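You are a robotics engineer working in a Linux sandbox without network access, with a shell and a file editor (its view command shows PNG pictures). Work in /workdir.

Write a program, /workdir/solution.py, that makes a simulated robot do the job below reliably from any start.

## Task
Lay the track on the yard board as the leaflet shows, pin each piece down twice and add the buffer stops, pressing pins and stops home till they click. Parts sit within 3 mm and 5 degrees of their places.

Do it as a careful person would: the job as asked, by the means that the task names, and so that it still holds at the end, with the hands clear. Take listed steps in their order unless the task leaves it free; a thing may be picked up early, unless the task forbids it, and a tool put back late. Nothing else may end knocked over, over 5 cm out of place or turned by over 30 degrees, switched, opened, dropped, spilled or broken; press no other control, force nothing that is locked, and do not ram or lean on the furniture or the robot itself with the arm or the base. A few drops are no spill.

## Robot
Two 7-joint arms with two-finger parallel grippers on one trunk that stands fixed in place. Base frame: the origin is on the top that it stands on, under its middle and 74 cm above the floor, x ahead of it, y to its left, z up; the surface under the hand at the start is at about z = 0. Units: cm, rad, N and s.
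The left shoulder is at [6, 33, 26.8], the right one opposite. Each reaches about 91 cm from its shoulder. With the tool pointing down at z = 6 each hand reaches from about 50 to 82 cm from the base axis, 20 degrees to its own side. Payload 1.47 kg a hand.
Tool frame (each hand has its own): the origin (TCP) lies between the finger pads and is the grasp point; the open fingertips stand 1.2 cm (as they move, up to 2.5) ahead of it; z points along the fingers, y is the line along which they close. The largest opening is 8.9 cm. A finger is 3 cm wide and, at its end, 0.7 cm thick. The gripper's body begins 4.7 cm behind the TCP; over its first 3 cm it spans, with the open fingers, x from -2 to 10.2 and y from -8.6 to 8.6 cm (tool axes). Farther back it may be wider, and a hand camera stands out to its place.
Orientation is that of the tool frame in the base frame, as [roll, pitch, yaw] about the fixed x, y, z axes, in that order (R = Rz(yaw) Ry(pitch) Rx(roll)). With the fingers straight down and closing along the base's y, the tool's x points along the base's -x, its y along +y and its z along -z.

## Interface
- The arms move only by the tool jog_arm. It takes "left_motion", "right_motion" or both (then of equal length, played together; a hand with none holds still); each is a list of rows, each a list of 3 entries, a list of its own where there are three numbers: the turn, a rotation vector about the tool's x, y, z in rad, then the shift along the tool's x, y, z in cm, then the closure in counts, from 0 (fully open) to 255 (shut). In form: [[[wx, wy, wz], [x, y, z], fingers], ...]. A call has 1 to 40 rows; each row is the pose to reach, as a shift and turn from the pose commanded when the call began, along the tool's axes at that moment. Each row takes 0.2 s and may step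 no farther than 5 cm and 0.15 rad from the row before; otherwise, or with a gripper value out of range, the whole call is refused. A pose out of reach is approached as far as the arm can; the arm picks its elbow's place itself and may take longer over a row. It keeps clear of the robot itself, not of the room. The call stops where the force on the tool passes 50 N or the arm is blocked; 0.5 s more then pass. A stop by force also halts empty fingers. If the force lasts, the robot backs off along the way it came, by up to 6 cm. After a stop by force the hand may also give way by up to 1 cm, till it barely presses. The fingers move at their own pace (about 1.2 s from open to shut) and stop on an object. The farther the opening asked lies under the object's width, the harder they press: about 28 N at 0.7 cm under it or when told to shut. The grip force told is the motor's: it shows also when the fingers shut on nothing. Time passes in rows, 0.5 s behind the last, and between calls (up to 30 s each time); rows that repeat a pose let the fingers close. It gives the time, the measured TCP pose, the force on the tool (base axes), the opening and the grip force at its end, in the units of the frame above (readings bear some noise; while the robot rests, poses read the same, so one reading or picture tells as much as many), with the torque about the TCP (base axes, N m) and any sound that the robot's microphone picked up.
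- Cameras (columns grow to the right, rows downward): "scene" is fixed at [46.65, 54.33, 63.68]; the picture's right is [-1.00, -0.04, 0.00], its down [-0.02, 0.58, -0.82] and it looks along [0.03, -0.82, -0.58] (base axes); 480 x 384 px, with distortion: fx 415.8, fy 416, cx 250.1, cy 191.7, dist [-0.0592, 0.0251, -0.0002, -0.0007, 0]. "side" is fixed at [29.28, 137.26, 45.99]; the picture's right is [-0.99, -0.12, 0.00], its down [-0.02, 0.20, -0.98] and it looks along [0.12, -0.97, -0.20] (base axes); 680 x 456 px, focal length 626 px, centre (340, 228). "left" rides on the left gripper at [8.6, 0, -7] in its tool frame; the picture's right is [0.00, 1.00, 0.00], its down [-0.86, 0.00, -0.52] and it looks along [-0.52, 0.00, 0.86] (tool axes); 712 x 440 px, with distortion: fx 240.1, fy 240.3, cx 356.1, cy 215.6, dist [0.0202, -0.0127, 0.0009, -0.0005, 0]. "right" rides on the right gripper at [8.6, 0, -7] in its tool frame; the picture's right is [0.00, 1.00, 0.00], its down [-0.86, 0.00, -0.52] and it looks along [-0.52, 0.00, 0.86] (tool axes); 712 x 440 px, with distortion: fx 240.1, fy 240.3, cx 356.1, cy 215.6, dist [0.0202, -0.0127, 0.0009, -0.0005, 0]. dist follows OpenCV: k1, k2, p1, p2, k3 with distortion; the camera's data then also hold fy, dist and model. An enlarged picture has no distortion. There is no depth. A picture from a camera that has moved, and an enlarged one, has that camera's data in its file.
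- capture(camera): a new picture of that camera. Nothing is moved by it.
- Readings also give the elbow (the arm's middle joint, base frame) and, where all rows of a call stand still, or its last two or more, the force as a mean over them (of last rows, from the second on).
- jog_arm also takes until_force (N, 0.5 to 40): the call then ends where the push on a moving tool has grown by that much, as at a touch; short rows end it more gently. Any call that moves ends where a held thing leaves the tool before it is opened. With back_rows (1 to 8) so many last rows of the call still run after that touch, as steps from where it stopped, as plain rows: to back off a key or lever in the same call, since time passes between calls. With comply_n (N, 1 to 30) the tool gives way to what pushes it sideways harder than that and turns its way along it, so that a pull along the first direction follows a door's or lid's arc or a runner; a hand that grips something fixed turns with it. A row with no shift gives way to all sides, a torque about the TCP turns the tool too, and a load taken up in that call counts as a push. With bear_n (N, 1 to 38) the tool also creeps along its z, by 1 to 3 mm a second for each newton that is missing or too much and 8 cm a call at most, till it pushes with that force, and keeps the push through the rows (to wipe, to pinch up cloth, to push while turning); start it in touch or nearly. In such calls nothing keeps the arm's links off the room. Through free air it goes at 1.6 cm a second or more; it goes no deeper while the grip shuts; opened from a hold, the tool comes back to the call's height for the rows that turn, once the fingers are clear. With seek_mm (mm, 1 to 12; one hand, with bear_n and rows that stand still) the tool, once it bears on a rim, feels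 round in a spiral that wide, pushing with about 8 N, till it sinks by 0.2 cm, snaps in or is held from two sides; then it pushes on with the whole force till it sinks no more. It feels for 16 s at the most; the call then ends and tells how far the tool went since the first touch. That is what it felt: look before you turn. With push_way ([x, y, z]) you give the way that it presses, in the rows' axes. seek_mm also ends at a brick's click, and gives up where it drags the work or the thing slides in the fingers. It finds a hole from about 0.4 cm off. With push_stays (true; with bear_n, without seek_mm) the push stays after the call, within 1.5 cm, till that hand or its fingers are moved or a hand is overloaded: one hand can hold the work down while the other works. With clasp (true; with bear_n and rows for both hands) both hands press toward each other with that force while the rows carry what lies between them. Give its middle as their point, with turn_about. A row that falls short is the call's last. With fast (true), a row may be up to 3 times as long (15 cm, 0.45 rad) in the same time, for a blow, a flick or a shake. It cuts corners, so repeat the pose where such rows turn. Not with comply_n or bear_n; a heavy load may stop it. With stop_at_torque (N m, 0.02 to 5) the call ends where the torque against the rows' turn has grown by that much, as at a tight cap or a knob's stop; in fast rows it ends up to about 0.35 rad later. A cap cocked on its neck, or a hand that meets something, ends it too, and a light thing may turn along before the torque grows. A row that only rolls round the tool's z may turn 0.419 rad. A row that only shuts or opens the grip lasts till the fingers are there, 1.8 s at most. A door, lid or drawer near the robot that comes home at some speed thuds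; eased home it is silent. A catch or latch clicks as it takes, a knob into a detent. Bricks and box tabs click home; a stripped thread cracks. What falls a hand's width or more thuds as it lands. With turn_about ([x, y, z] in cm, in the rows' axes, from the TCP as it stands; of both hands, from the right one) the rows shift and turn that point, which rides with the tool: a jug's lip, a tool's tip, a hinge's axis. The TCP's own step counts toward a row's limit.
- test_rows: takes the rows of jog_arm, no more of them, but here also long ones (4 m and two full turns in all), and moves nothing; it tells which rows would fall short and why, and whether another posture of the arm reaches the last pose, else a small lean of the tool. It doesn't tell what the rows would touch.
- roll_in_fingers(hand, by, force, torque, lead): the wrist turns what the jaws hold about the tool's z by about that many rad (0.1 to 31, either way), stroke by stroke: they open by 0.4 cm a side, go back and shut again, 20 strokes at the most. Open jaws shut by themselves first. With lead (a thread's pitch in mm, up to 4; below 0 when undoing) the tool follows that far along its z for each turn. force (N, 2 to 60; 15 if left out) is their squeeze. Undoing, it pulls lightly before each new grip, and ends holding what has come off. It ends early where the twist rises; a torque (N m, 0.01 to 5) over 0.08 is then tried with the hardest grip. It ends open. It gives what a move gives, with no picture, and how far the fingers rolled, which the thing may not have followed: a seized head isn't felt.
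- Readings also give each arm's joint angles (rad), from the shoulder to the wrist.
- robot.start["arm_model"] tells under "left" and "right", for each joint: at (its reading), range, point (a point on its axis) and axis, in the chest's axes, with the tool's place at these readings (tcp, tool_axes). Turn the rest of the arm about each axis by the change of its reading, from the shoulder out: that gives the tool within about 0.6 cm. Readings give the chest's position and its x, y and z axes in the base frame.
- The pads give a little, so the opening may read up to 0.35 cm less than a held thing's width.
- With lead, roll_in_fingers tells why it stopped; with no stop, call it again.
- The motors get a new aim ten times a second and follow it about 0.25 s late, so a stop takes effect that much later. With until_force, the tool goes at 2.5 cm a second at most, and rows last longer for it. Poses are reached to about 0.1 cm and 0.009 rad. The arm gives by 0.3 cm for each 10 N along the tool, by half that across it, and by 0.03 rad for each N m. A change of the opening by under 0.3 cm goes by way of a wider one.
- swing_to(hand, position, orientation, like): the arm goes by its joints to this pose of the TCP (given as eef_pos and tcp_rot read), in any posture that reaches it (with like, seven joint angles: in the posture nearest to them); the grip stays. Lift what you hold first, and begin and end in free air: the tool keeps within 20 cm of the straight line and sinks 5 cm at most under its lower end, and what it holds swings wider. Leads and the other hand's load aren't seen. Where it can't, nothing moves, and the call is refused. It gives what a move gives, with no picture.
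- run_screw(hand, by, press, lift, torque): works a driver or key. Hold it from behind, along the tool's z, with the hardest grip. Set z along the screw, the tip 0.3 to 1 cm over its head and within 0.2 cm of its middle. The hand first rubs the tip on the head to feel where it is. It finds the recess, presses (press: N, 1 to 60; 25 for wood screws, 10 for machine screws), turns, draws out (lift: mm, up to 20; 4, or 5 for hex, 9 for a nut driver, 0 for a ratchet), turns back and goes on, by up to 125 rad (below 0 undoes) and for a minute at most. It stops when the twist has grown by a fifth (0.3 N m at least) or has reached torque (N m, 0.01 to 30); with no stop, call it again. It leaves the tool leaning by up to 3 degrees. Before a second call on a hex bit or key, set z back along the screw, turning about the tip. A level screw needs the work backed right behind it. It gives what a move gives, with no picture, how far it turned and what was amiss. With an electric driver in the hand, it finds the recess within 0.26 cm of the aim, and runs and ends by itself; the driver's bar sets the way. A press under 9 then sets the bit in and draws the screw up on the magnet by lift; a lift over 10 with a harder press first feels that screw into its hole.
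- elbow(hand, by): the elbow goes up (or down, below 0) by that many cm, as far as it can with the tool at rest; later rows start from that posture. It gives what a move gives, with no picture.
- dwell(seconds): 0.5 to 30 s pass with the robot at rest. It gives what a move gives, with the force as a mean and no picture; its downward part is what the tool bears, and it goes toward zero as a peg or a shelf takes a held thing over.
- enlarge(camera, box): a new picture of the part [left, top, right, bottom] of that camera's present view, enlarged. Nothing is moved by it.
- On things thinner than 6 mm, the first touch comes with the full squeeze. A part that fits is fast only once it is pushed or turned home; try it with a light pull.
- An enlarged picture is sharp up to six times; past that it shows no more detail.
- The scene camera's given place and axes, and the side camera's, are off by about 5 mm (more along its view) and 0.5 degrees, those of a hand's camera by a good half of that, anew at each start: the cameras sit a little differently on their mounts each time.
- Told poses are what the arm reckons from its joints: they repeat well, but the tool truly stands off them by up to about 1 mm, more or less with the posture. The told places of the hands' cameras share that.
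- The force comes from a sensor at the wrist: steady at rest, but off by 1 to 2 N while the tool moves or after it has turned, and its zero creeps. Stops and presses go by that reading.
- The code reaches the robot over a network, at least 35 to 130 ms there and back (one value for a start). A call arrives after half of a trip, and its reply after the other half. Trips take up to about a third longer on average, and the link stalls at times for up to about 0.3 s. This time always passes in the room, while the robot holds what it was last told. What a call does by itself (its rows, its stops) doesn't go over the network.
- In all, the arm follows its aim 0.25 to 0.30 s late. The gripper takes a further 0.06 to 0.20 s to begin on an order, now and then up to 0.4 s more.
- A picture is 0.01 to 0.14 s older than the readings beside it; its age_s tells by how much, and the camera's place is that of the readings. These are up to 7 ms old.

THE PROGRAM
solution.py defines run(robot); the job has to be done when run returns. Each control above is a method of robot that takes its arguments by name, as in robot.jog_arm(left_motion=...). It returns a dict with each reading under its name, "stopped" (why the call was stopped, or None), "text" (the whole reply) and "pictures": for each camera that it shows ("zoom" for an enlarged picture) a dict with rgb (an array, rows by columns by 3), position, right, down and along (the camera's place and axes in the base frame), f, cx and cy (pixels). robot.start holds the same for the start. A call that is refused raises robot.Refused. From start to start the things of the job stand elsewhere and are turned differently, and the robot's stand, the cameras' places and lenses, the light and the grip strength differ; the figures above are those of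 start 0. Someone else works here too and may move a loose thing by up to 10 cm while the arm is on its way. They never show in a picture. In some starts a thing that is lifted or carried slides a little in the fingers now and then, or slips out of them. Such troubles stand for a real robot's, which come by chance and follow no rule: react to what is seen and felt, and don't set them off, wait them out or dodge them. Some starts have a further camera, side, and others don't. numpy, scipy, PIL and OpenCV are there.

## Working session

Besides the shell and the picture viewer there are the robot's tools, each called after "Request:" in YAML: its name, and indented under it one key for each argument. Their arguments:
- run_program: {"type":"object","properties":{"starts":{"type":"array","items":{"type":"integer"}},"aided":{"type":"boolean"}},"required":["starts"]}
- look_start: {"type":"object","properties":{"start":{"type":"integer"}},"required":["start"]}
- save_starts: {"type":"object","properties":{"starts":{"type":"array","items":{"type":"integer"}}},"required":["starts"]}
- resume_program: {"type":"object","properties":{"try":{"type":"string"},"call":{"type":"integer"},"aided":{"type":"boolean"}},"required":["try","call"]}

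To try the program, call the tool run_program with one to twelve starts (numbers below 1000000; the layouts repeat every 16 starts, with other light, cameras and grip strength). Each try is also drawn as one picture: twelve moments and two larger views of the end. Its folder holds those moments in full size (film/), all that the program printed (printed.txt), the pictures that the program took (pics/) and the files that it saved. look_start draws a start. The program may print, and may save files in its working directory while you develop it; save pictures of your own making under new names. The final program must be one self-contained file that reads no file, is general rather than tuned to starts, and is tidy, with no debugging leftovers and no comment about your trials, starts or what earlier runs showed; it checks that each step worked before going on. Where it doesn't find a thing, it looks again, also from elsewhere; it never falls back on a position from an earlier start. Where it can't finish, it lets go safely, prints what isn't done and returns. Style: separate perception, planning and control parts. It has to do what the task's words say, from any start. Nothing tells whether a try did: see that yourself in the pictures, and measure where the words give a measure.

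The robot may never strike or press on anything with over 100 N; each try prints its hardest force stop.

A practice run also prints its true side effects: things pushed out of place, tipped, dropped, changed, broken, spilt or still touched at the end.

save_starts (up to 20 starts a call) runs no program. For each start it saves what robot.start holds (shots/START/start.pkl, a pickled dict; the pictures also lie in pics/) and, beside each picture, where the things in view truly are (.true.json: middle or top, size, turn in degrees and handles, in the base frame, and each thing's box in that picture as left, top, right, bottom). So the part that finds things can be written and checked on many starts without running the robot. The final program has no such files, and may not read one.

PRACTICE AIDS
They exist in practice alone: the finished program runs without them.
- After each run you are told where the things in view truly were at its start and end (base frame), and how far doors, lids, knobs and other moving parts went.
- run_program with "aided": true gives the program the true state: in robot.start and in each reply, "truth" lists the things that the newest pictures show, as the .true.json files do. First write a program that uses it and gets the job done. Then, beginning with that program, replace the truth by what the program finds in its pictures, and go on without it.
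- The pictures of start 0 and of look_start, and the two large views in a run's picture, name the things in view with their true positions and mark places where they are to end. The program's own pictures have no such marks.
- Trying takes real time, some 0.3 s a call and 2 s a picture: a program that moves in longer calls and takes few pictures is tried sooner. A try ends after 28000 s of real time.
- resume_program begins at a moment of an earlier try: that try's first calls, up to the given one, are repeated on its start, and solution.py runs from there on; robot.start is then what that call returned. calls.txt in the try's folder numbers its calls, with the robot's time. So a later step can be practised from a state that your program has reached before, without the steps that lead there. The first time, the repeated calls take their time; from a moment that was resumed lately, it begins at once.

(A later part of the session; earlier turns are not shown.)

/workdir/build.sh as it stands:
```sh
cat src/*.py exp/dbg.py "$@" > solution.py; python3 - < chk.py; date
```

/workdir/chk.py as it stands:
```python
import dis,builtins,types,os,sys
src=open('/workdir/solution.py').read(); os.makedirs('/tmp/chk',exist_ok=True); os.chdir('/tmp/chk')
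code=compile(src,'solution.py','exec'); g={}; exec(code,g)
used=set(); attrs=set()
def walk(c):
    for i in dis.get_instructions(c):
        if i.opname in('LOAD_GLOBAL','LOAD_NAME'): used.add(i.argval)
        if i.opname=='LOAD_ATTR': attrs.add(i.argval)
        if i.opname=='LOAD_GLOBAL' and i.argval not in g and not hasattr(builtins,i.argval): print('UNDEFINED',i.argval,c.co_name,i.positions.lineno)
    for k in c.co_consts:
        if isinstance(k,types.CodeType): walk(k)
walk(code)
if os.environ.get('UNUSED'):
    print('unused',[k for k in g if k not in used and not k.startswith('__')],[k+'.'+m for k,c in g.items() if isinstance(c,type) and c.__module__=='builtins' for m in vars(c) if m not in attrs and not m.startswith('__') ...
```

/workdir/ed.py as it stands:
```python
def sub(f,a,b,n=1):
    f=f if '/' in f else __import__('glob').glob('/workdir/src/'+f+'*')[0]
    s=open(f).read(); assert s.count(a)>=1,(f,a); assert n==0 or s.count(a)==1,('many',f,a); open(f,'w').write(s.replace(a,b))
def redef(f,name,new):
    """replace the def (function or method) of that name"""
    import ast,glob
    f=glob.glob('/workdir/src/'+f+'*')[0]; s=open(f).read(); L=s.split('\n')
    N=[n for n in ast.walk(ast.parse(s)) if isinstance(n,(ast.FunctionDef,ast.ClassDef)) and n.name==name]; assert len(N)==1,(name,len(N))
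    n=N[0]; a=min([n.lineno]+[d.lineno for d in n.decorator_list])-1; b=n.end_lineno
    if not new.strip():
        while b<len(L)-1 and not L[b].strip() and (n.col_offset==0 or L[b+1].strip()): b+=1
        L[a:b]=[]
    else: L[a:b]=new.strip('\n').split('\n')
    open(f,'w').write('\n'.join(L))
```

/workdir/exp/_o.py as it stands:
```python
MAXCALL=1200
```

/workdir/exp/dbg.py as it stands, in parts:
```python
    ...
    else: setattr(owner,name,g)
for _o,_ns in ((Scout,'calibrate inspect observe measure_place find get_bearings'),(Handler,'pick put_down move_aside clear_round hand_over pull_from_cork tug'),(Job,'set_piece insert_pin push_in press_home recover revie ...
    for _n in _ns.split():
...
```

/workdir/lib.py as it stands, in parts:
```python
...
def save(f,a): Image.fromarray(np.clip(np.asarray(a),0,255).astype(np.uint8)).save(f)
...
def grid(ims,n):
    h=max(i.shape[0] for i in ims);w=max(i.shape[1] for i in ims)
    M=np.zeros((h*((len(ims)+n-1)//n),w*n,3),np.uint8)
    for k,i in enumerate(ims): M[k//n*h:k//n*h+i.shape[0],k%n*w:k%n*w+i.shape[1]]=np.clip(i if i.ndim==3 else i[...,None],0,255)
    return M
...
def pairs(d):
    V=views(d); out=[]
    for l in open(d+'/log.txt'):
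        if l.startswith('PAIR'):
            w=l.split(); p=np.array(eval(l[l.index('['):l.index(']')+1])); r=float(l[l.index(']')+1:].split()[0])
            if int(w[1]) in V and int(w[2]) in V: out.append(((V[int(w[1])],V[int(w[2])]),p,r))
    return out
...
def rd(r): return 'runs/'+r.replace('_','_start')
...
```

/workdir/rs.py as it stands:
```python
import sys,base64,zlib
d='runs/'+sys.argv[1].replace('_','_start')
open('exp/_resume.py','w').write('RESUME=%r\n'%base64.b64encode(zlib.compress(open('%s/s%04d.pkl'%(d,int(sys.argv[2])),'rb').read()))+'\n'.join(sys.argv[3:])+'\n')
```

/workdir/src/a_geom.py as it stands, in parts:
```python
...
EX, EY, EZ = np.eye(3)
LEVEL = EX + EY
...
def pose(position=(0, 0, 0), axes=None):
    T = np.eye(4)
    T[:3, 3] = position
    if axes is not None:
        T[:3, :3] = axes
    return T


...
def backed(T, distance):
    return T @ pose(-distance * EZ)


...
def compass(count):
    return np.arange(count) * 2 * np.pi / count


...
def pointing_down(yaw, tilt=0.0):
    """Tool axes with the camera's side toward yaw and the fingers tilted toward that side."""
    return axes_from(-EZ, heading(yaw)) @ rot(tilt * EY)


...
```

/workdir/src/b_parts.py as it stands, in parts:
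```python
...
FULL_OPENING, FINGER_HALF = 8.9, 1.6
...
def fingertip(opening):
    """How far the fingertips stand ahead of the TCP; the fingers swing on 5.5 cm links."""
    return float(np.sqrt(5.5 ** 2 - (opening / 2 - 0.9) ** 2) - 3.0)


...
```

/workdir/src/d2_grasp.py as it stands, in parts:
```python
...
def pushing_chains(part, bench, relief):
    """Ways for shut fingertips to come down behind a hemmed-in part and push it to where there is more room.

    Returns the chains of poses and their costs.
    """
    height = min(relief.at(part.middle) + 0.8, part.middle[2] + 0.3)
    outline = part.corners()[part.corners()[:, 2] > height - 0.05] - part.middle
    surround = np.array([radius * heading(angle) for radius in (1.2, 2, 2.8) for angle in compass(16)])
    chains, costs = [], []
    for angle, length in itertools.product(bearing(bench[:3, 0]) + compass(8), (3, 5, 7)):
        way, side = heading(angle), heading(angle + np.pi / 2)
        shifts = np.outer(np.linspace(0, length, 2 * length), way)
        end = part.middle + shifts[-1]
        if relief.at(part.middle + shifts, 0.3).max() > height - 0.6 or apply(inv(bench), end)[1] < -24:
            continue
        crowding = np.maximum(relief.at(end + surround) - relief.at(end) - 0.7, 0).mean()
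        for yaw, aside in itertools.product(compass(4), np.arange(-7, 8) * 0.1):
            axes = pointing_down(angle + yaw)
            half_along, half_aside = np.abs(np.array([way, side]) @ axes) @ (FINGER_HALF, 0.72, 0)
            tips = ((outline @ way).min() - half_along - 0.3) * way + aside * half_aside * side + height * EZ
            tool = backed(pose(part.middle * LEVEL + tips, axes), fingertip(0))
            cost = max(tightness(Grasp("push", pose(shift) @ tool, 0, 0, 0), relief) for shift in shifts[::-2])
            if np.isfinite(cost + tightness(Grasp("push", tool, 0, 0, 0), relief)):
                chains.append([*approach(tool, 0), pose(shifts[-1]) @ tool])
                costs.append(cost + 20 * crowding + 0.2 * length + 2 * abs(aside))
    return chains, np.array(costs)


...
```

```bash
cd /workdir && python3 - <<'E'
from ed import *
sub('d2','''        for yaw, aside in itertools.product(compass(4), np.arange(-7, 8) * 0.1):
            axes = pointing_down(angle + yaw)
            half_along, half_aside = np.abs(np.array([way, side]) @ axes) @ (FINGER_HALF, 0.72, 0)
            tips = ((outline @ way).min() - half_along - 0.3) * way + aside * half_aside * side + height * EZ
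            tool = backed(pose(part.middle * LEVEL + tips, axes), fingertip(0))
''','''        for yaw, aside in itertools.product(compass(4), np.linspace(-1, 1, 27)):
            axes = pointing_down(angle + yaw)
            behind = (outline @ way).min() - np.abs(way @ axes) @ (FINGER_HALF, 0.72, 0) - 0.3
            tool = backed(pose(part.middle * LEVEL + behind * way + aside * side + height * EZ, axes), fingertip(0))
''')
E
sed -i 's/clear_round hand_over/clear_round push_clear hand_over/' exp/dbg.py; sed -i 's/pull_from|clear_round/pull_from|clear_round|push_clear/' tb
python3 rs.py 034_71 655 "MAXCALL=900"; sh build.sh exp/_resume.py
```

```text
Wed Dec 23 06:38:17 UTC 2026
```

Request:
resume_program:
  try: "034_start71"
  call: 655

```text
start 71: the program ran to its end; ended at 1289 s after 142 calls; force stops 0; side effects: none; picture: runs/035_start71/film.png
truly, at the start (base frame, cm): yard board middle [47.4, -41.7, 1.6], turned 135.0 degrees; ballasted track point middle [51.8, -20.9, 1.8], turned 135.0 degrees; ballasted straight track middle [84.5, -49.2, 1.8], turned 131.0 degrees; ballasted straight track middle [71.9, -34.4, 1.8], turned 131.0 degrees; ballasted curved track middle [66.6, -39.0, 1.8], turned 131.0 degrees; ballasted straight track middle [79.2, -53.7, 1.8], turned 131.0 degrees; push pin middle [35.5, -15.4, 0.6], turned 30.0 degrees; push pin middle [60.6, -19.8, 1.2], turned -53.0 degrees; push pin middle [31.9, -13.3, 0.6], turned -135.0 degrees; push pin middle [47.4, -23.9, 1.2], turned 90.0 degrees; push pin middle [16.2, 0.1, 0.6], turned -127.0 degrees; push pin middle [18.9, -15.1, 0.6], turned 64.0 degrees; push pin middle [26.9, -3.5, 0.6], turned -122.0 degrees; push pin middle [48.4, -6.6, 0.6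], turned 142.0 degrees; push pin middle [26.5, -14.9, 0.6], turned -20.0 degrees; push pin middle [14.2, -10.6, 0.6], turned -86.0 degrees
truly, at the end (base frame, cm): yard board middle [47.2, -41.7, 1.6], turned 135.0 degrees; ballasted track point middle [60.9, -52.8, 2.6], turned 135.0 degrees; ballasted straight track middle [33.8, -32.9, 2.6], turned -45.0 degrees; ballasted straight track middle [50.4, -40.0, 2.6], turned 135.0 degrees; ballasted curved track middle [46.6, -43.9, 2.6], turned 147.0 degrees; ballasted straight track middle [38.5, -28.2, 2.6], turned -45.0 degrees; push pin middle [29.6, -28.7, 3.1], turned -27.0 degrees; push pin middle [41.6, -40.5, 3.1], turned 49.0 degrees; push pin middle [51.7, -47.2, 3.1], turned 132.0 degrees; push pin middle [34.4, -24.0, 3.1], turned 2.0 degrees; push pin middle [66.4, -56.0, 3.1], turned 42.0 degrees; push pin middle [58.1, -47.7, 3.1], turned 60.0 degrees; push pin middle [42.7, -32.3, 3.1], turned 14.0 degrees; push pin middle [46.2, -35.8, 3.1], turned 30.0 degrees; push pin middle [54.6, -44.2, 3.1], turned 77.0 degrees; push pin middle [38.0, -37.0, 3.1], turned -73.0 degrees
Done.
797 calls 0 troubles
```

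```bash
cd /workdir && W=170 ./lg 035_71 660 672 | grep -v 'pic'; python3 - <<'E'
from lib import *
d=rd('035_71'); P=pairs(d)[-3:]
save('v/a.png',grid([p[0][0].rgb for p in P]+[P[-1][0][1].rgb],2))
E
sh build.sh exp/_o.py
```

```text
PAIR 658 660 x [35.82, -16.09, 0.6] 5 cpu0.4 pin(26.44,-9.86,0.60|-15,0) doubts tray 
> move_aside  pin(26.44,-9.86,0.60|-15,0)
> push_clear  pin(26.44,-9.86,0.60|-15,0)
# 661 swi l t1048 [ 61.11 -47.57  20.04] F [-0.1  0.  -0.3] w 1.87   
# 662 jog r t1049 [-8.23 -0.85 20.  ] F [-0.2 -0.2 -0.2] w 0.0   
# 663 swi r t1051 [29.42 -9.69  8.65] F [-0.4  0.  -1. ] w 0.0   
# 664 jog r t1056 [29.35 -9.65  3.23] F [-0.2 -0.1 -0.1] w 0.0 uf  
# 665 jog r t1062 [22.29 -9.65  3.26] F [-0.3  0.2  0.2] w 0.0 uf  
# 666 jog r t1063 [22.63 -9.67  3.26] F [ 0.5 -0.1 -0.4] w 0.0   
# 667 jog r t1065 [22.64 -9.63  8.62] F [0.4 0.2 0.4] w 0.0   
> observe  [26.4 -9.9  1. ] r15
# 668 swi r t1067 [ 33.93 -16.59  21.5 ] F [ 1.4 -0.8  3. ] w 0.0   
# 670 jog r t1069 [ 18.   -16.61  21.48] F [ 1.  -0.9  2.6] w 0.0   
PAIR 669 671 x [35.83, -16.1, 1.0] 15 cpu7.8 pin(19.88,-9.96,0.60|-0,0) stop(39.37,-6.78,2.00|129,0) stop(39.77,-20.83,2.60|35,0) doubts tray 
STEP 14 call 671
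> attempt  pin(50.23,-13.58,3.80|0,-90)
> find  
> inspect  pin(19.88,-9.96,0.60|-0,0) left
> observe  [ 19.9 -10.    0.6] r5 left pin(19.88,-9.96,0.60|-0,0)
# 672 swi r t1080 [-8.22 -0.83 19.92] F [0.5 0.2 1.3] w 0.0   
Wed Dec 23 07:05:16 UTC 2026
```

View /workdir/v/a.png

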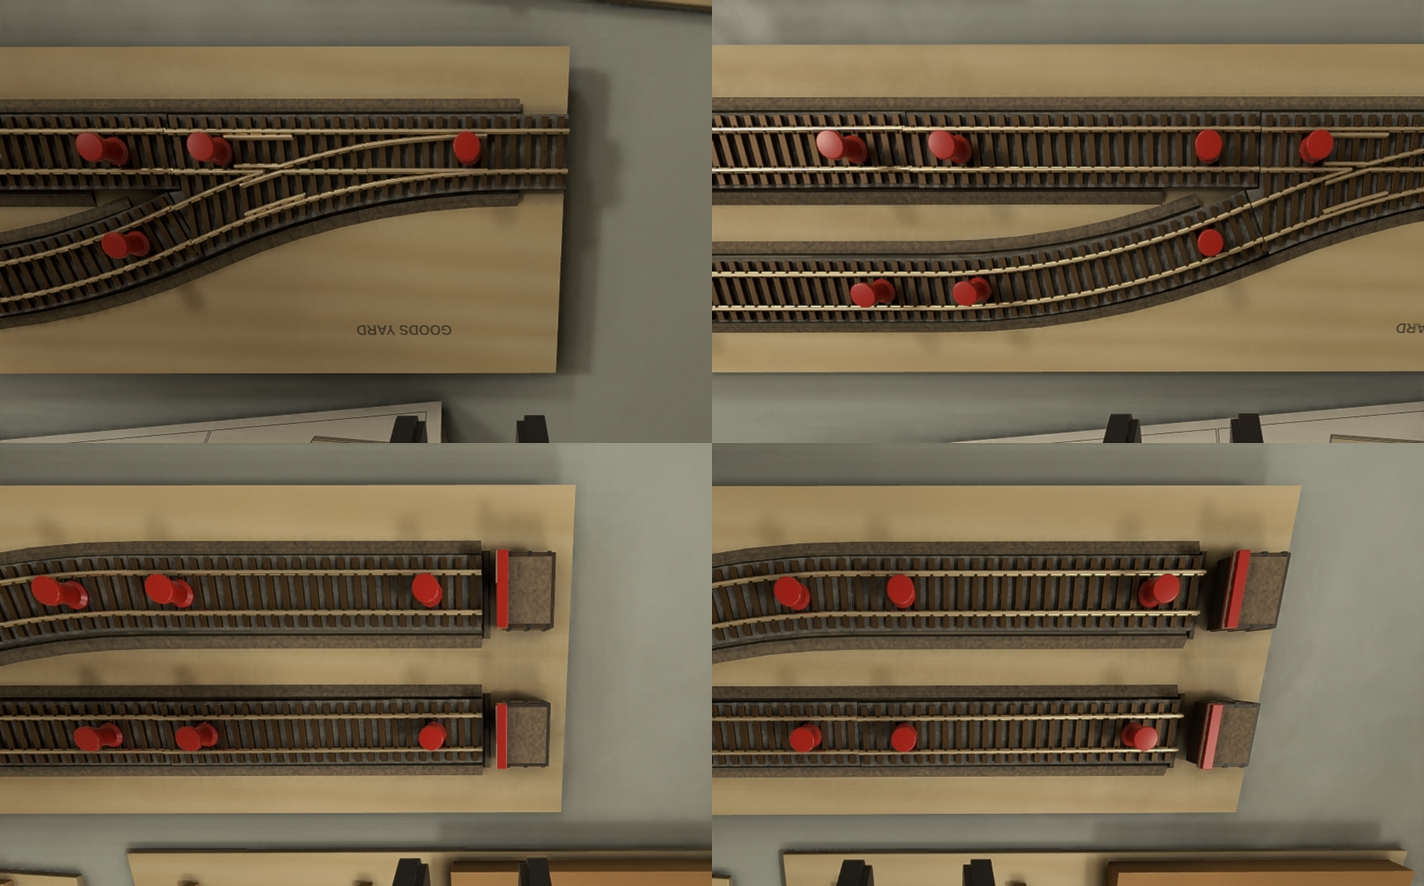

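```bash
cd /workdir && for d in runs/030_* runs/034_*; do echo $d $(grep -o "heard: [a-z, ]*" $d/log.txt | sort | uniq -c | tr '\n' ' ') ph=$(grep -c '> press_home' $d/log.txt); done; grep -n "snap" runs/034_start67/log.txt | cut -c1-80
```

```text
runs/030_start48 12 heard: snap ph=0
runs/030_start52 12 heard: snap ph=0
runs/030_start53 9 heard: snap ph=0
runs/030_start58 12 heard: snap ph=1
runs/030_start60 12 heard: snap ph=0
runs/030_start62 12 heard: snap ph=0
runs/034_start65 11 heard: snap ph=0
runs/034_start66 12 heard: snap ph=0
runs/034_start67 12 heard: snap ph=0
runs/034_start69 12 heard: snap ph=0
runs/034_start70 1 heard: pop 12 heard: snap ph=0
runs/034_start71 9 heard: snap ph=0
runs/034_start72 1 heard: pop 12 heard: snap ph=0
runs/034_start73 12 heard: snap ph=0
runs/034_start75 12 heard: snap ph=0
runs/034_start76 12 heard: snap ph=0
runs/034_start77 12 heard: snap ph=0
runs/034_start79 12 heard: snap ph=0
146:# 102 jog r t167 [-23.59  -3.19   5.83] F [ 2.4 -0.3 -0.8] w 1.16 uf stopped
191:# 135 jog r t220 [-11.71  -3.08   5.85] F [ 3.   0.1 -0.9] w 1.16 uf stopped
443:# 299 jog r t467 [-6.81 -3.04  5.84] F [ 2.7  0.1 -1.2] w 1.16 uf stopped in
490:# 334 jog r t520 [ 4.9  -2.99  5.81] F [ 2.7  0.  -1. ] w 1.16 uf stopped in
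536:# 368 jog r t570 [ 9.92 -2.79  5.79] F [ 1.9 -0.3 -2.3] w 1.16 uf stopped in
582:# 402 jog r t627 [21.58 -2.47  5.83] F [ 1.4  2.4 -2.7] w 1.16 uf stopped in
629:# 437 jog r t684 [-6.9   1.29  5.78] F [ 2.5 -0.1 -1.2] w 1.16 uf stopped in
699:# 486 jog r t763 [4.97 3.8  5.81] F [ 2.5  0.1 -1.2] w 1.16 uf stopped in ro
769:# 535 jog r t842 [9.87 4.01 5.73] F [ 3.9 -0.4 -4.3] w 1.16 uf stopped in ro
845:# 588 jog r t928 [21.56  4.36  5.9 ] F [ 2.8  0.3 -4.3] w 1.16 uf stopped in
884:# 616 jog l t976 [27.09  3.95  4.94] F [0.8 0.4 0.6] w 3.2 uf stopped in row
941:# 662 jog r t1060 [27.13 -2.38  5.79] F [0.2 0.1 0.1] w 4.45   ['heard: snap
```

Request:
run_program:
  starts: [80,81,82,83,84,85,86,87,88,89,90,91]

```text
start 80: the program ran to its end; ended at 1281 s after 800 calls; force stops 0; side effects: none; picture: runs/036_start80/film.png
truly, at the start (base frame, cm): yard board middle [47.4, -41.7, 1.6], turned 135.0 degrees; ballasted track point middle [51.8, -20.9, 1.8], turned 135.0 degrees; ballasted straight track middle [83.7, -49.1, 1.8], turned 134.0 degrees; ballasted straight track middle [70.1, -35.2, 1.8], turned 134.0 degrees; ballasted curved track middle [65.1, -40.1, 1.8], turned 134.0 degrees; ballasted straight track middle [78.7, -54.0, 1.8], turned 134.0 degrees; push pin middle [17.7, -7.6, 0.6], turned -118.0 degrees; push pin middle [27.0, -3.3, 0.6], turned -128.0 degrees; push pin middle [41.4, -3.1, 1.2], turned 147.0 degrees; push pin middle [28.8, 7.6, 0.6], turned 78.0 degrees; push pin middle [42.8, 1.2, 0.6], turned -20.0 degrees; push pin middle [60.0, -15.0, 0.6], turned -55.0 degrees; push pin middle [30.7, -13.1, 0.6], turned 147.0 degrees; push pin middle [45.7, -26.2, 1.6], turned 5.0 degrees; push pin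 middle [54.6, -31.5, 1.2], turned -177.0 degrees; push pin middle [45.8, -9.1, 1.2], turned 0.0 degrees
truly, at the end (base frame, cm): yard board middle [47.0, -41.9, 1.6], turned 136.0 degrees; ballasted track point middle [60.9, -52.9, 2.6], turned 136.0 degrees; ballasted straight track middle [33.5, -33.3, 2.6], turned -44.0 degrees; ballasted straight track middle [50.2, -40.2, 2.6], turned 136.0 degrees; ballasted curved track middle [46.4, -44.2, 2.6], turned 147.0 degrees; ballasted straight track middle [38.1, -28.6, 2.6], turned -44.0 degrees; push pin middle [66.4, -56.0, 3.1], turned 24.0 degrees; push pin middle [41.3, -40.8, 3.1], turned 57.0 degrees; push pin middle [57.9, -47.8, 3.1], turned 97.0 degrees; push pin middle [45.9, -36.1, 3.1], turned 76.0 degrees; push pin middle [54.4, -44.3, 3.1], turned 78.0 degrees; push pin middle [33.9, -24.4, 3.1], turned 54.0 degrees; push pin middle [42.4, -32.7, 3.1], turned 17.0 degrees; push pin middle [37.7, -37.4, 3.1], turned 106.0 degrees; push pin middle [51.5, -47.4, 3.1], turned 97.0 degrees; push pin middle [29.2, -29.2, 3.1], turned -22.0 degrees
Done.
796 calls 4 troubles

start 81: the program ran to its end; ended at 1230 s after 820 calls; force stops 0; side effects: none; picture: runs/036_start81/film.png
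truly, at the start (base frame, cm): yard board middle [36.8, -31.1, 1.6], turned 135.0 degrees; ballasted track point middle [41.2, -10.3, 1.8], turned 135.0 degrees; ballasted straight track middle [74.7, -36.7, 1.8], turned 132.0 degrees; ballasted straight track middle [61.6, -22.4, 1.8], turned 132.0 degrees; ballasted curved track middle [56.4, -27.1, 1.8], turned 132.0 degrees; ballasted straight track middle [69.5, -41.4, 1.8], turned 132.0 degrees; push pin middle [37.8, -14.7, 1.2], turned 155.0 degrees; push pin middle [19.9, 14.6, 0.6], turned 79.0 degrees; push pin middle [49.1, -6.3, 0.6], turned -122.0 degrees; push pin middle [16.0, 11.5, 0.6], turned 109.0 degrees; push pin middle [44.8, -2.2, 0.6], turned -121.0 degrees; push pin middle [24.5, 14.4, 1.2], turned -38.0 degrees; push pin middle [19.4, 18.9, 0.6], turned 164.0 degrees; push pin middle [42.0, 1.7, 1.6], turned 152.0 degrees; push pin middle [10.1, 0.7, 0.6], turned -156.0 degrees; push pin middle [44.1, 0.9, 0.6], turned 167.0 degrees
truly, at the end (base frame, cm): yard board middle [36.5, -31.1, 1.6], turned 135.0 degrees; ballasted track point middle [50.3, -42.2, 2.6], turned 136.0 degrees; ballasted straight track middle [23.0, -22.4, 2.6], turned -45.0 degrees; ballasted straight track middle [39.7, -29.5, 2.6], turned 135.0 degrees; ballasted curved track middle [35.9, -33.4, 2.6], turned 146.0 degrees; ballasted straight track middle [27.7, -17.7, 2.6], turned 135.0 degrees; push pin middle [55.8, -45.4, 3.1], turned 83.0 degrees; push pin middle [35.5, -25.3, 3.1], turned 101.0 degrees; push pin middle [30.8, -30.0, 3.1], turned -113.0 degrees; push pin middle [43.9, -33.6, 3.1], turned 14.0 degrees; push pin middle [23.5, -13.5, 3.1], turned 74.0 degrees; push pin middle [47.4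, -37.1, 3.1], turned 73.0 degrees; push pin middle [32.0, -21.8, 3.1], turned 6.0 degrees; push pin middle [18.8, -18.3, 3.1], turned -74.0 degrees; push pin middle [41.0, -36.7, 3.1], turned 13.0 degrees; push pin middle [27.2, -26.6, 3.1], turned -19.0 degrees
Done.
791 calls 6 troubles

start 82: the program ran to its end; ended at 1171 s after 744 calls; force stops 0; side effects: none; picture: runs/036_start82/film.png
truly, at the start (base frame, cm): yard board middle [47.4, -41.7, 1.6], turned 135.0 degrees; ballasted track point middle [51.8, -20.9, 1.8], turned 135.0 degrees; ballasted straight track middle [84.7, -49.0, 1.8], turned 137.0 degrees; ballasted straight track middle [70.7, -35.6, 1.8], turned 137.0 degrees; ballasted curved track middle [65.8, -40.7, 1.8], turned 137.0 degrees; ballasted straight track middle [79.9, -54.0, 1.8], turned 137.0 degrees; push pin middle [32.9, 8.7, 0.6], turned -14.0 degrees; push pin middle [15.0, -5.8, 0.6], turned -120.0 degrees; push pin middle [54.5, -10.7, 0.6], turned -3.0 degrees; push pin middle [20.0, -19.9, 0.6], turned -101.0 degrees; push pin middle [25.8, -12.8, 0.6], turned -117.0 degrees; push pin middle [28.1, -9.7, 0.6], turned -167.0 degrees; push pin middle [59.4, -20.3, 1.2], turned 56.0 degrees; push pin middle [61.5, -27.3, 0.6], turned -117.0 degrees; push pin middle [28.5, 6.0, 0.6], turned -114.0 degrees; push pin middle [21.6, -9.4, 0.6], turned -65.0 degrees
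truly, at the end (base frame, cm): yard board middle [47.3, -41.7, 1.6], turned 135.0 degrees; ballasted track point middle [61.0, -52.8, 2.6], turned 135.0 degrees; ballasted straight track middle [33.8, -33.0, 2.6], turned -45.0 degrees; ballasted straight track middle [50.4, -40.1, 2.6], turned 135.0 degrees; ballasted curved track middle [46.6, -44.0, 2.6], turned 146.0 degrees; ballasted straight track middle [38.5, -28.3, 2.6], turned -45.0 degrees; push pin middle [58.1, -47.7, 3.1], turned 44.0 degrees; push pin middle [42.7, -32.5, 3.1], turned 16.0 degrees; push pin middle [51.7, -47.3, 3.1], turned 44.0 degrees; push pin middle [66.5, -56.0, 3.1], turned 45.0 degrees; push pin middle [54.6, -44.2, 3.1], turned 45.0 degrees; push pin middle [46.2, -35.9, 3.1], turned 76.0 degrees; push pin middle [38.0, -37.2, 3.1], turned -15.0 degrees; push pin middle [29.6, -28.9, 3.1], turned -18.0 degrees; push pin middle [41.6, -40.6, 3.1], turned 23.0 degrees; push pin middle [34.3, -24.1, 3.1], turned 13.0 degrees
Done.
744 calls 3 troubles

start 83: the program ran to its end; ended at 1007 s after 664 calls; force stops 0; side effects: none; picture: runs/036_start83/film.png
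truly, at the start (base frame, cm): yard board middle [43.9, -31.1, 1.6], turned 135.0 degrees; ballasted track point middle [48.2, -10.3, 1.8], turned 135.0 degrees; ballasted straight track middle [82.6, -37.2, 1.8], turned 139.0 degrees; ballasted straight track middle [67.9, -24.6, 1.8], turned 139.0 degrees; ballasted curved track middle [63.3, -29.9, 1.8], turned 139.0 degrees; ballasted straight track middle [78.0, -42.5, 1.8], turned 139.0 degrees; push pin middle [19.6, 1.0, 0.6], turned -175.0 degrees; push pin middle [31.6, 7.5, 1.2], turned 44.0 degrees; push pin middle [25.5, 0.2, 0.6], turned 91.0 degrees; push pin middle [42.0, 10.2, 0.6], turned 150.0 degrees; push pin middle [16.8, 9.7, 0.6], turned 156.0 degrees; push pin middle [60.0, -6.6, 0.6], turned 113.0 degrees; push pin middle [30.8, 12.0, 1.2], turned 118.0 degrees; push pin middle [16.2, -8.5, 0.6], turned -136.0 degrees; push pin middle [19.6, 12.2, 0.6], turned 3.0 degrees; push pin middle [37.7, 2.8, 1.2], turned -172.0 degrees
truly, at the end (base frame, cm): yard board middle [43.5, -31.3, 1.6], turned 136.0 degrees; ballasted track point middle [57.4, -42.3, 2.6], turned 136.0 degrees; ballasted straight track middle [30.0, -22.7, 2.6], turned -44.0 degrees; ballasted straight track middle [46.6, -29.6, 2.6], turned 136.0 degrees; ballasted curved track middle [42.9, -33.6, 2.6], turned 147.0 degrees; ballasted straight track middle [34.7, -17.9, 2.6], turned 136.0 degrees; push pin middle [54.4, -37.2, 3.1], turned 78.0 degrees; push pin middle [25.8, -18.5, 3.1], turned 17.0 degrees; push pin middle [34.2, -26.8, 3.1], turned 14.0 degrees; push pin middle [42.4, -25.5, 3.1], turned 137.0 degrees; push pin middle [30.4, -13.8, 3.1], turned -77.0 degrees; push pin middle [50.9, -33.7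, 3.1], turned -166.0 degrees; push pin middle [37.8, -30.2, 3.1], turned 16.0 degrees; push pin middle [62.9, -45.4, 3.1], turned 110.0 degrees; push pin middle [38.9, -22.0, 3.1], turned 38.0 degrees; push pin middle [48.0, -36.8, 3.1], turned 76.0 degrees
Done.
664 calls 0 troubles

start 84: the program ran to its end; ended at 1207 s after 754 calls; force stops 0; side effects: none; picture: runs/036_start84/film.png
truly, at the start (base frame, cm): yard board middle [43.9, -31.1, 1.6], turned 135.0 degrees; ballasted track point middle [48.2, -10.3, 1.8], turned 135.0 degrees; ballasted straight track middle [81.4, -36.9, 1.8], turned 137.0 degrees; ballasted straight track middle [67.4, -23.5, 1.8], turned 137.0 degrees; ballasted curved track middle [62.5, -28.6, 1.8], turned 137.0 degrees; ballasted straight track middle [76.6, -41.9, 1.8], turned 137.0 degrees; push pin middle [56.5, -11.0, 1.3], turned 87.0 degrees; push pin middle [59.8, -7.8, 0.6], turned -53.0 degrees; push pin middle [10.7, 0.6, 0.6], turned -37.0 degrees; push pin middle [35.3, 16.1, 0.6], turned 115.0 degrees; push pin middle [17.0, 12.4, 0.6], turned 33.0 degrees; push pin middle [48.9, -2.3, 1.2], turned 31.0 degrees; push pin middle [61.7, -11.2, 0.6], turned -31.0 degrees; push pin middle [45.4, 4.7, 1.6], turned 171.0 degrees; push pin middle [26.3, 10.0, 0.6], turned -145.0 degrees; push pin middle [37.2, 13.3, 0.6], turned 9.0 degrees
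truly, at the end (base frame, cm): yard board middle [43.6, -31.2, 1.6], turned 136.0 degrees; ballasted track point middle [57.4, -42.3, 2.6], turned 135.0 degrees; ballasted straight track middle [30.1, -22.6, 2.6], turned -44.0 degrees; ballasted straight track middle [46.8, -29.5, 2.6], turned 136.0 degrees; ballasted curved track middle [43.0, -33.5, 2.6], turned 147.0 degrees; ballasted straight track middle [34.8, -17.8, 2.6], turned 135.0 degrees; push pin middle [34.3, -26.7, 3.1], turned 60.0 degrees; push pin middle [62.9, -45.4, 3.1], turned 71.0 degrees; push pin middle [48.1, -36.8, 3.1], turned 108.0 degrees; push pin middle [25.9, -18.4, 3.2], turned -29.0 degrees; push pin middle [42.6, -25.4, 3.1], turned 14.0 degrees; push pin middle [51.0, -33.7, 3.1], turned 108.0 degrees; push pin middle [54.5, -37.1, 3.1], turned 79.0 degrees; push pin middle [38.0, -30.1, 3.1], turned -18.0 degrees; push pin middle [39.0, -21.9, 3.1], turned -43.0 degrees; push pin middle [30.6, -13.7, 3.1], turned 9.0 degrees
Done.
753 calls 1 troubles

start 85: the program ran to its end; ended at 1215 s after 763 calls; force stops 0; side effects: none; picture: runs/036_start85/film.png
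truly, at the start (base frame, cm): yard board middle [47.4, -41.7, 1.6], turned 135.0 degrees; ballasted track point middle [51.8, -20.9, 1.8], turned 135.0 degrees; ballasted straight track middle [85.3, -47.9, 1.8], turned 132.0 degrees; ballasted straight track middle [72.3, -33.5, 1.8], turned 132.0 degrees; ballasted curved track middle [67.1, -38.2, 1.8], turned 132.0 degrees; ballasted straight track middle [80.1, -52.6, 1.8], turned 132.0 degrees; push pin middle [44.5, -25.5, 0.6], turned 59.0 degrees; push pin middle [32.7, 3.7, 0.6], turned -16.0 degrees; push pin middle [42.8, 1.7, 0.6], turned 16.0 degrees; push pin middle [50.8, -27.8, 1.2], turned -161.0 degrees; push pin middle [27.5, -13.6, 0.6], turned 144.0 degrees; push pin middle [52.9, -7.2, 0.6], turned -120.0 degrees; push pin middle [36.9, -3.3, 1.2], turned 45.0 degrees; push pin middle [41.1, -20.0, 0.7], turned -46.0 degrees; push pin middle [37.1, -13.4, 2.5], turned 153.0 degrees; push pin middle [20.3, -9.5, 0.6], turned 104.0 degrees
truly, at the end (base frame, cm): yard board middle [47.2, -41.8, 1.6], turned 135.0 degrees; ballasted track point middle [60.9, -52.9, 2.6], turned 135.0 degrees; ballasted straight track middle [33.7, -33.1, 2.6], turned -45.0 degrees; ballasted straight track middle [50.3, -40.1, 2.6], turned 136.0 degrees; ballasted curved track middle [46.5, -44.0, 2.6], turned 147.0 degrees; ballasted straight track middle [38.4, -28.4, 2.6], turned -45.0 degrees; push pin middle [37.9, -37.2, 3.1], turned -161.0 degrees; push pin middle [42.6, -32.5, 3.1], turned 51.0 degrees; push pin middle [46.1, -35.9, 3.1], turned 74.0 degrees; push pin middle [41.5, -40.7, 3.1], turned 17.0 degrees; push pin middle [58.0, -47.7, 3.1], turned 45.0 degrees; push pin middle [66.4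, -56.0, 3.1], turned 44.0 degrees; push pin middle [34.2, -24.2, 3.1], turned 13.0 degrees; push pin middle [51.6, -47.3, 3.1], turned 86.0 degrees; push pin middle [29.5, -28.9, 3.1], turned -16.0 degrees; push pin middle [54.5, -44.2, 3.1], turned 77.0 degrees
Done.
763 calls 0 troubles

start 86: the program ran to its end; ended at 1042 s after 645 calls; force stops 0; side effects: none; picture: runs/036_start86/film.png
truly, at the start (base frame, cm): yard board middle [43.9, -31.1, 1.6], turned 135.0 degrees; ballasted track point middle [48.2, -10.3, 1.8], turned 135.0 degrees; ballasted straight track middle [80.5, -37.7, 1.8], turned 133.0 degrees; ballasted straight track middle [67.1, -23.7, 1.8], turned 133.0 degrees; ballasted curved track middle [62.1, -28.5, 1.8], turned 133.0 degrees; ballasted straight track middle [75.4, -42.6, 1.8], turned 133.0 degrees; push pin middle [54.8, -1.5, 0.6], turned -144.0 degrees; push pin middle [27.9, -1.7, 0.6], turned -154.0 degrees; push pin middle [39.6, 0.8, 1.2], turned 71.0 degrees; push pin middle [17.6, 7.4, 0.6], turned 24.0 degrees; push pin middle [22.1, -4.6, 0.6], turned 178.0 degrees; push pin middle [35.9, 8.4, 1.7], turned -107.0 degrees; push pin middle [33.1, 6.5, 1.2], turned 41.0 degrees; push pin middle [55.9, -8.0, 1.2], turned -23.0 degrees; push pin middle [44.2, 9.1, 0.6], turned -123.0 degrees; push pin middle [27.8, 15.3, 0.6], turned 118.0 degrees
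truly, at the end (base frame, cm): yard board middle [43.5, -31.3, 1.6], turned 136.0 degrees; ballasted track point middle [57.4, -42.3, 2.6], turned 136.0 degrees; ballasted straight track middle [30.0, -22.7, 2.6], turned -44.0 degrees; ballasted straight track middle [46.6, -29.6, 2.6], turned 136.0 degrees; ballasted curved track middle [42.9, -33.6, 2.6], turned 147.0 degrees; ballasted straight track middle [34.6, -17.9, 2.6], turned 136.0 degrees; push pin middle [50.9, -33.7, 3.1], turned 70.0 degrees; push pin middle [37.8, -30.2, 3.1], turned -17.0 degrees; push pin middle [34.2, -26.8, 3.1], turned 2.0 degrees; push pin middle [30.4, -13.8, 3.1], turned 47.0 degrees; push pin middle [42.4, -25.5, 3.1], turned 14.0 degrees; push pin middle [62.9, -45.4, 3.1], turned 77.0 degrees; push pin middle [25.8, -18.5, 3.1], turned -31.0 degrees; push pin middle [38.9, -22.0, 3.1], turned 16.0 degrees; push pin middle [54.4, -37.2, 3.1], turned 73.0 degrees; push pin middle [48.0, -36.8, 3.1], turned 108.0 degrees
Done.
645 calls 0 troubles

start 87: the program ran to its end; ended at 1112 s after 698 calls; force stops 0; side effects: none; picture: runs/036_start87/film.png
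truly, at the start (base frame, cm): yard board middle [47.4, -41.7, 1.6], turned 135.0 degrees; ballasted track point middle [51.8, -20.9, 1.8], turned 135.0 degrees; ballasted straight track middle [84.5, -49.1, 1.8], turned 131.0 degrees; ballasted straight track middle [71.9, -34.4, 1.8], turned 131.0 degrees; ballasted curved track middle [66.6, -38.9, 1.8], turned 131.0 degrees; ballasted straight track middle [79.2, -53.7, 1.8], turned 131.0 degrees; push pin middle [35.5, -15.4, 0.6], turned 30.0 degrees; push pin middle [60.6, -19.8, 1.2], turned -53.0 degrees; push pin middle [31.9, -13.2, 0.6], turned -135.0 degrees; push pin middle [47.4, -23.9, 1.2], turned 91.0 degrees; push pin middle [16.2, 0.1, 0.6], turned -127.0 degrees; push pin middle [18.9, -15.1, 0.6], turned 64.0 degrees; push pin middle [26.9, -3.5, 0.6], turned -122.0 degrees; push pin middle [48.5, -6.6, 0.6], turned 142.0 degrees; push pin middle [26.5, -14.9, 0.6], turned -20.0 degrees; push pin middle [14.2, -10.6, 0.6], turned -86.0 degrees
truly, at the end (base frame, cm): yard board middle [47.3, -41.7, 1.6], turned 135.0 degrees; ballasted track point middle [61.1, -52.8, 2.6], turned 135.0 degrees; ballasted straight track middle [33.8, -32.9, 2.6], turned -45.0 degrees; ballasted straight track middle [50.5, -40.1, 2.6], turned 135.0 degrees; ballasted curved track middle [46.6, -44.0, 2.6], turned 146.0 degrees; ballasted straight track middle [38.6, -28.3, 2.6], turned -45.0 degrees; push pin middle [29.7, -28.8, 3.1], turned -31.0 degrees; push pin middle [38.1, -37.1, 3.1], turned 21.0 degrees; push pin middle [34.4, -24.1, 3.1], turned 99.0 degrees; push pin middle [54.7, -44.2, 3.1], turned 68.0 degrees; push pin middle [66.5, -56.0, 3.1], turned 41.0 degrees; push pin middle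 [58.1, -47.7, 3.1], turned 74.0 degrees; push pin middle [51.7, -47.3, 3.1], turned 73.0 degrees; push pin middle [46.3, -35.9, 3.1], turned 15.0 degrees; push pin middle [42.8, -32.4, 3.1], turned 15.0 degrees; push pin middle [41.6, -40.6, 3.1], turned -23.0 degrees
Done.
698 calls 0 troubles

start 88: the program ran to its end; ended at 1113 s after 717 calls; force stops 0; side effects: none; picture: runs/036_start88/film.png
truly, at the start (base frame, cm): yard board middle [43.9, -31.1, 1.6], turned 135.0 degrees; ballasted track point middle [48.2, -10.3, 1.8], turned 135.0 degrees; ballasted straight track middle [81.2, -37.9, 1.8], turned 135.0 degrees; ballasted straight track middle [67.5, -24.2, 1.8], turned 135.0 degrees; ballasted curved track middle [62.5, -29.1, 1.8], turned 135.0 degrees; ballasted straight track middle [76.2, -42.8, 1.8], turned 135.0 degrees; push pin middle [50.2, -2.3, 1.2], turned -101.0 degrees; push pin middle [57.5, -17.2, 0.6], turned -47.0 degrees; push pin middle [16.5, 2.0, 0.6], turned -45.0 degrees; push pin middle [18.3, -11.1, 0.6], turned -29.0 degrees; push pin middle [10.9, -2.0, 0.6], turned 174.0 degrees; push pin middle [22.8, -1.0, 0.6], turned 24.0 degrees; push pin middle [43.7, 7.2, 0.6], turned 77.0 degrees; push pin middle [43.9, -13.7, 1.2], turned 166.0 degrees; push pin middle [37.7, 1.4, 1.2], turned 69.0 degrees; push pin middle [24.3, 11.7, 0.6], turned -22.0 degrees
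truly, at the end (base frame, cm): yard board middle [43.7, -31.1, 1.6], turned 135.0 degrees; ballasted track point middle [57.5, -42.2, 2.6], turned 135.0 degrees; ballasted straight track middle [30.2, -22.4, 2.6], turned -45.0 degrees; ballasted straight track middle [46.9, -29.5, 2.6], turned 135.0 degrees; ballasted curved track middle [43.1, -33.4, 2.6], turned 147.0 degrees; ballasted straight track middle [35.0, -17.7, 2.6], turned 135.0 degrees; push pin middle [63.0, -45.4, 3.1], turned 107.0 degrees; push pin middle [26.1, -18.2, 3.1], turned 15.0 degrees; push pin middle [39.2, -21.8, 3.1], turned 51.0 degrees; push pin middle [48.2, -36.7, 3.1], turned 69.0 degrees; push pin middle [30.8, -13.5, 3.1], turned 12.0 degrees; push pin middle [42.7, -25.3, 3.1], turned 47.0 degrees; push pin middle [38.1, -30.0, 3.1], turned -17.0 degrees; push pin middle [54.6, -37.1, 3.1], turned 101.0 degrees; push pin middle [34.5, -26.5, 3.1], turned -75.0 degrees; push pin middle [51.1, -33.6, 3.1], turned 71.0 degrees
Done.
717 calls 1 troubles

start 89: the program ran to its end; ended at 1092 s after 710 calls; force stops 0; side effects: none; picture: runs/036_start89/film.png
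truly, at the start (base frame, cm): yard board middle [47.4, -41.7, 1.6], turned 135.0 degrees; ballasted track point middle [51.8, -20.9, 1.8], turned 135.0 degrees; ballasted straight track middle [86.0, -47.5, 1.8], turned 140.0 degrees; ballasted straight track middle [71.2, -35.0, 1.8], turned 140.0 degrees; ballasted curved track middle [66.7, -40.3, 1.8], turned 140.0 degrees; ballasted straight track middle [81.5, -52.9, 1.8], turned 140.0 degrees; push pin middle [44.9, -0.6, 0.6], turned 0.0 degrees; push pin middle [62.6, -20.5, 0.6], turned 54.0 degrees; push pin middle [49.5, -10.0, 1.2], turned 47.0 degrees; push pin middle [53.0, -30.5, 1.2], turned -153.0 degrees; push pin middle [13.1, -0.3, 0.6], turned 133.0 degrees; push pin middle [37.0, -0.4, 1.7], turned 66.0 degrees; push pin middle [43.6, -11.3, 1.2], turned 63.0 degrees; push pin middle [23.1, 5.0, 0.6], turned 47.0 degrees; push pin middle [27.7, -15.9, 0.6], turned 75.0 degrees; push pin middle [26.1, -14.0, 0.6], turned -129.0 degrees
truly, at the end (base frame, cm): yard board middle [47.3, -41.7, 1.6], turned 135.0 degrees; ballasted track point middle [61.0, -52.8, 2.6], turned 135.0 degrees; ballasted straight track middle [33.9, -32.9, 2.6], turned -45.0 degrees; ballasted straight track middle [50.5, -40.1, 2.6], turned 135.0 degrees; ballasted curved track middle [46.7, -43.9, 2.6], turned 146.0 degrees; ballasted straight track middle [38.6, -28.2, 2.6], turned -45.0 degrees; push pin middle [66.5, -56.0, 3.1], turned 42.0 degrees; push pin middle [38.0, -37.1, 3.1], turned -17.0 degrees; push pin middle [46.3, -35.8, 3.1], turned 62.0 degrees; push pin middle [41.6, -40.5, 3.1], turned 49.0 degrees; push pin middle [51.7, -47.3, 3.1], turned 77.0 degrees; push pin middle [34.4,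 -24.0, 3.1], turned 0.0 degrees; push pin middle [29.7, -28.7, 3.1], turned -17.0 degrees; push pin middle [42.8, -32.4, 3.1], turned 15.0 degrees; push pin middle [54.6, -44.2, 3.1], turned 108.0 degrees; push pin middle [58.1, -47.7, 3.1], turned -102.0 degrees
Done.
710 calls 1 troubles

start 90: the program ran to its end; ended at 1274 s after 807 calls; force stops 0; side effects: none; picture: runs/036_start90/film.png
truly, at the start (base frame, cm): yard board middle [36.8, -31.1, 1.6], turned 135.0 degrees; ballasted track point middle [41.2, -10.3, 1.8], turned 135.0 degrees; ballasted straight track middle [75.5, -37.3, 1.8], turned 135.0 degrees; ballasted straight track middle [61.9, -23.5, 1.8], turned 135.0 degrees; ballasted curved track middle [56.9, -28.4, 1.8], turned 135.0 degrees; ballasted straight track middle [70.5, -42.2, 1.8], turned 135.0 degrees; push pin middle [33.7, 10.6, 0.6], turned 46.0 degrees; push pin middle [16.1, -5.1, 0.6], turned -26.0 degrees; push pin middle [27.8, 11.4, 1.3], turned -161.0 degrees; push pin middle [13.0, -0.7, 0.6], turned 156.0 degrees; push pin middle [40.0, 2.2, 0.6], turned 114.0 degrees; push pin middle [53.0, -9.8, 0.6], turned 79.0 degrees; push pin middle [36.1, 9.8, 0.6], turned -119.0 degrees; push pin middle [49.0, -4.4, 0.6], turned 78.0 degrees; push pin middle [34.3, -13.0, 1.2], turned 129.0 degrees; push pin middle [17.6, 7.0, 1.2], turned 141.0 degrees
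truly, at the end (base frame, cm): yard board middle [36.6, -31.0, 1.6], turned 135.0 degrees; ballasted track point middle [50.3, -42.1, 2.6], turned 135.0 degrees; ballasted straight track middle [23.1, -22.2, 2.6], turned -45.0 degrees; ballasted straight track middle [39.7, -29.3, 2.6], turned 135.0 degrees; ballasted curved track middle [35.9, -33.2, 2.6], turned 146.0 degrees; ballasted straight track middle [27.8, -17.5, 2.6], turned 135.0 degrees; push pin middle [47.4, -37.0, 3.1], turned -73.0 degrees; push pin middle [32.0, -21.7, 3.1], turned 45.0 degrees; push pin middle [27.3, -26.4, 3.1], turned 74.0 degrees; push pin middle [35.5, -25.2, 3.1], turned 44.0 degrees; push pin middle [30.9, -29.9, 3.1], turned -74.0 degrees; push pin middle [41.0, -36.6, 3.1], turned 47.0 degrees; push pin middle [55.8, -45.3, 3.1], turned 61.0 degrees; push pin middle [43.9, -33.5, 3.1], turned 48.0 degrees; push pin middle [18.9, -18.1, 3.1], turned -12.0 degrees; push pin middle [23.7, -13.4, 3.1], turned 87.0 degrees
Done.
807 calls 1 troubles

start 91: the program ran to its end; ended at 1401 s after 894 calls; force stops 0; side effects: none; picture: runs/036_start91/film.png
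truly, at the start (base frame, cm): yard board middle [47.4, -41.7, 1.6], turned 135.0 degrees; ballasted track point middle [51.8, -20.9, 1.8], turned 135.0 degrees; ballasted straight track middle [85.3, -48.8, 1.8], turned 132.0 degrees; ballasted straight track middle [72.4, -34.3, 1.8], turned 132.0 degrees; ballasted curved track middle [67.2, -38.9, 1.8], turned 132.0 degrees; ballasted straight track middle [80.1, -53.4, 1.8], turned 132.0 degrees; push pin middle [54.4, -15.6, 1.2], turned 147.0 degrees; push pin middle [52.3, -7.8, 0.6], turned -52.0 degrees; push pin middle [53.2, -29.8, 1.2], turned 45.0 degrees; push pin middle [42.1, -3.2, 1.2], turned -155.0 degrees; push pin middle [27.8, -11.0, 0.6], turned -32.0 degrees; push pin middle [45.7, -0.5, 0.6], turned 158.0 degrees; push pin middle [35.6, -4.4, 2.4], turned -159.0 degrees; push pin middle [18.5, -14.4, 0.6], turned -22.0 degrees; push pin middle [54.5, -10.3, 0.6], turned 132.0 degrees; push pin middle [43.1, 4.2, 0.6], turned -92.0 degrees
truly, at the end (base frame, cm): yard board middle [47.2, -41.6, 1.6], turned 135.0 degrees; ballasted track point middle [61.0, -52.7, 2.6], turned 135.0 degrees; ballasted straight track middle [33.8, -32.8, 2.6], turned -45.0 degrees; ballasted straight track middle [50.4, -39.9, 2.6], turned 135.0 degrees; ballasted curved track middle [46.6, -43.9, 2.6], turned 146.0 degrees; ballasted straight track middle [38.5, -28.1, 2.6], turned -45.0 degrees; push pin middle [66.4, -55.9, 3.1], turned 43.0 degrees; push pin middle [46.2, -35.8, 3.1], turned 64.0 degrees; push pin middle [34.3, -23.9, 3.1], turned 47.0 degrees; push pin middle [42.7, -32.3, 3.1], turned -21.0 degrees; push pin middle [41.6, -40.5, 3.1], turned 16.0 degrees; push pin middle [38.0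, -37.0, 3.1], turned -18.0 degrees; push pin middle [29.6, -28.7, 3.1], turned 16.0 degrees; push pin middle [58.1, -47.6, 3.1], turned 45.0 degrees; push pin middle [51.6, -47.2, 3.1], turned 81.0 degrees; push pin middle [54.6, -44.1, 3.1], turned -11.0 degrees
Done.
894 calls 4 troubles
```

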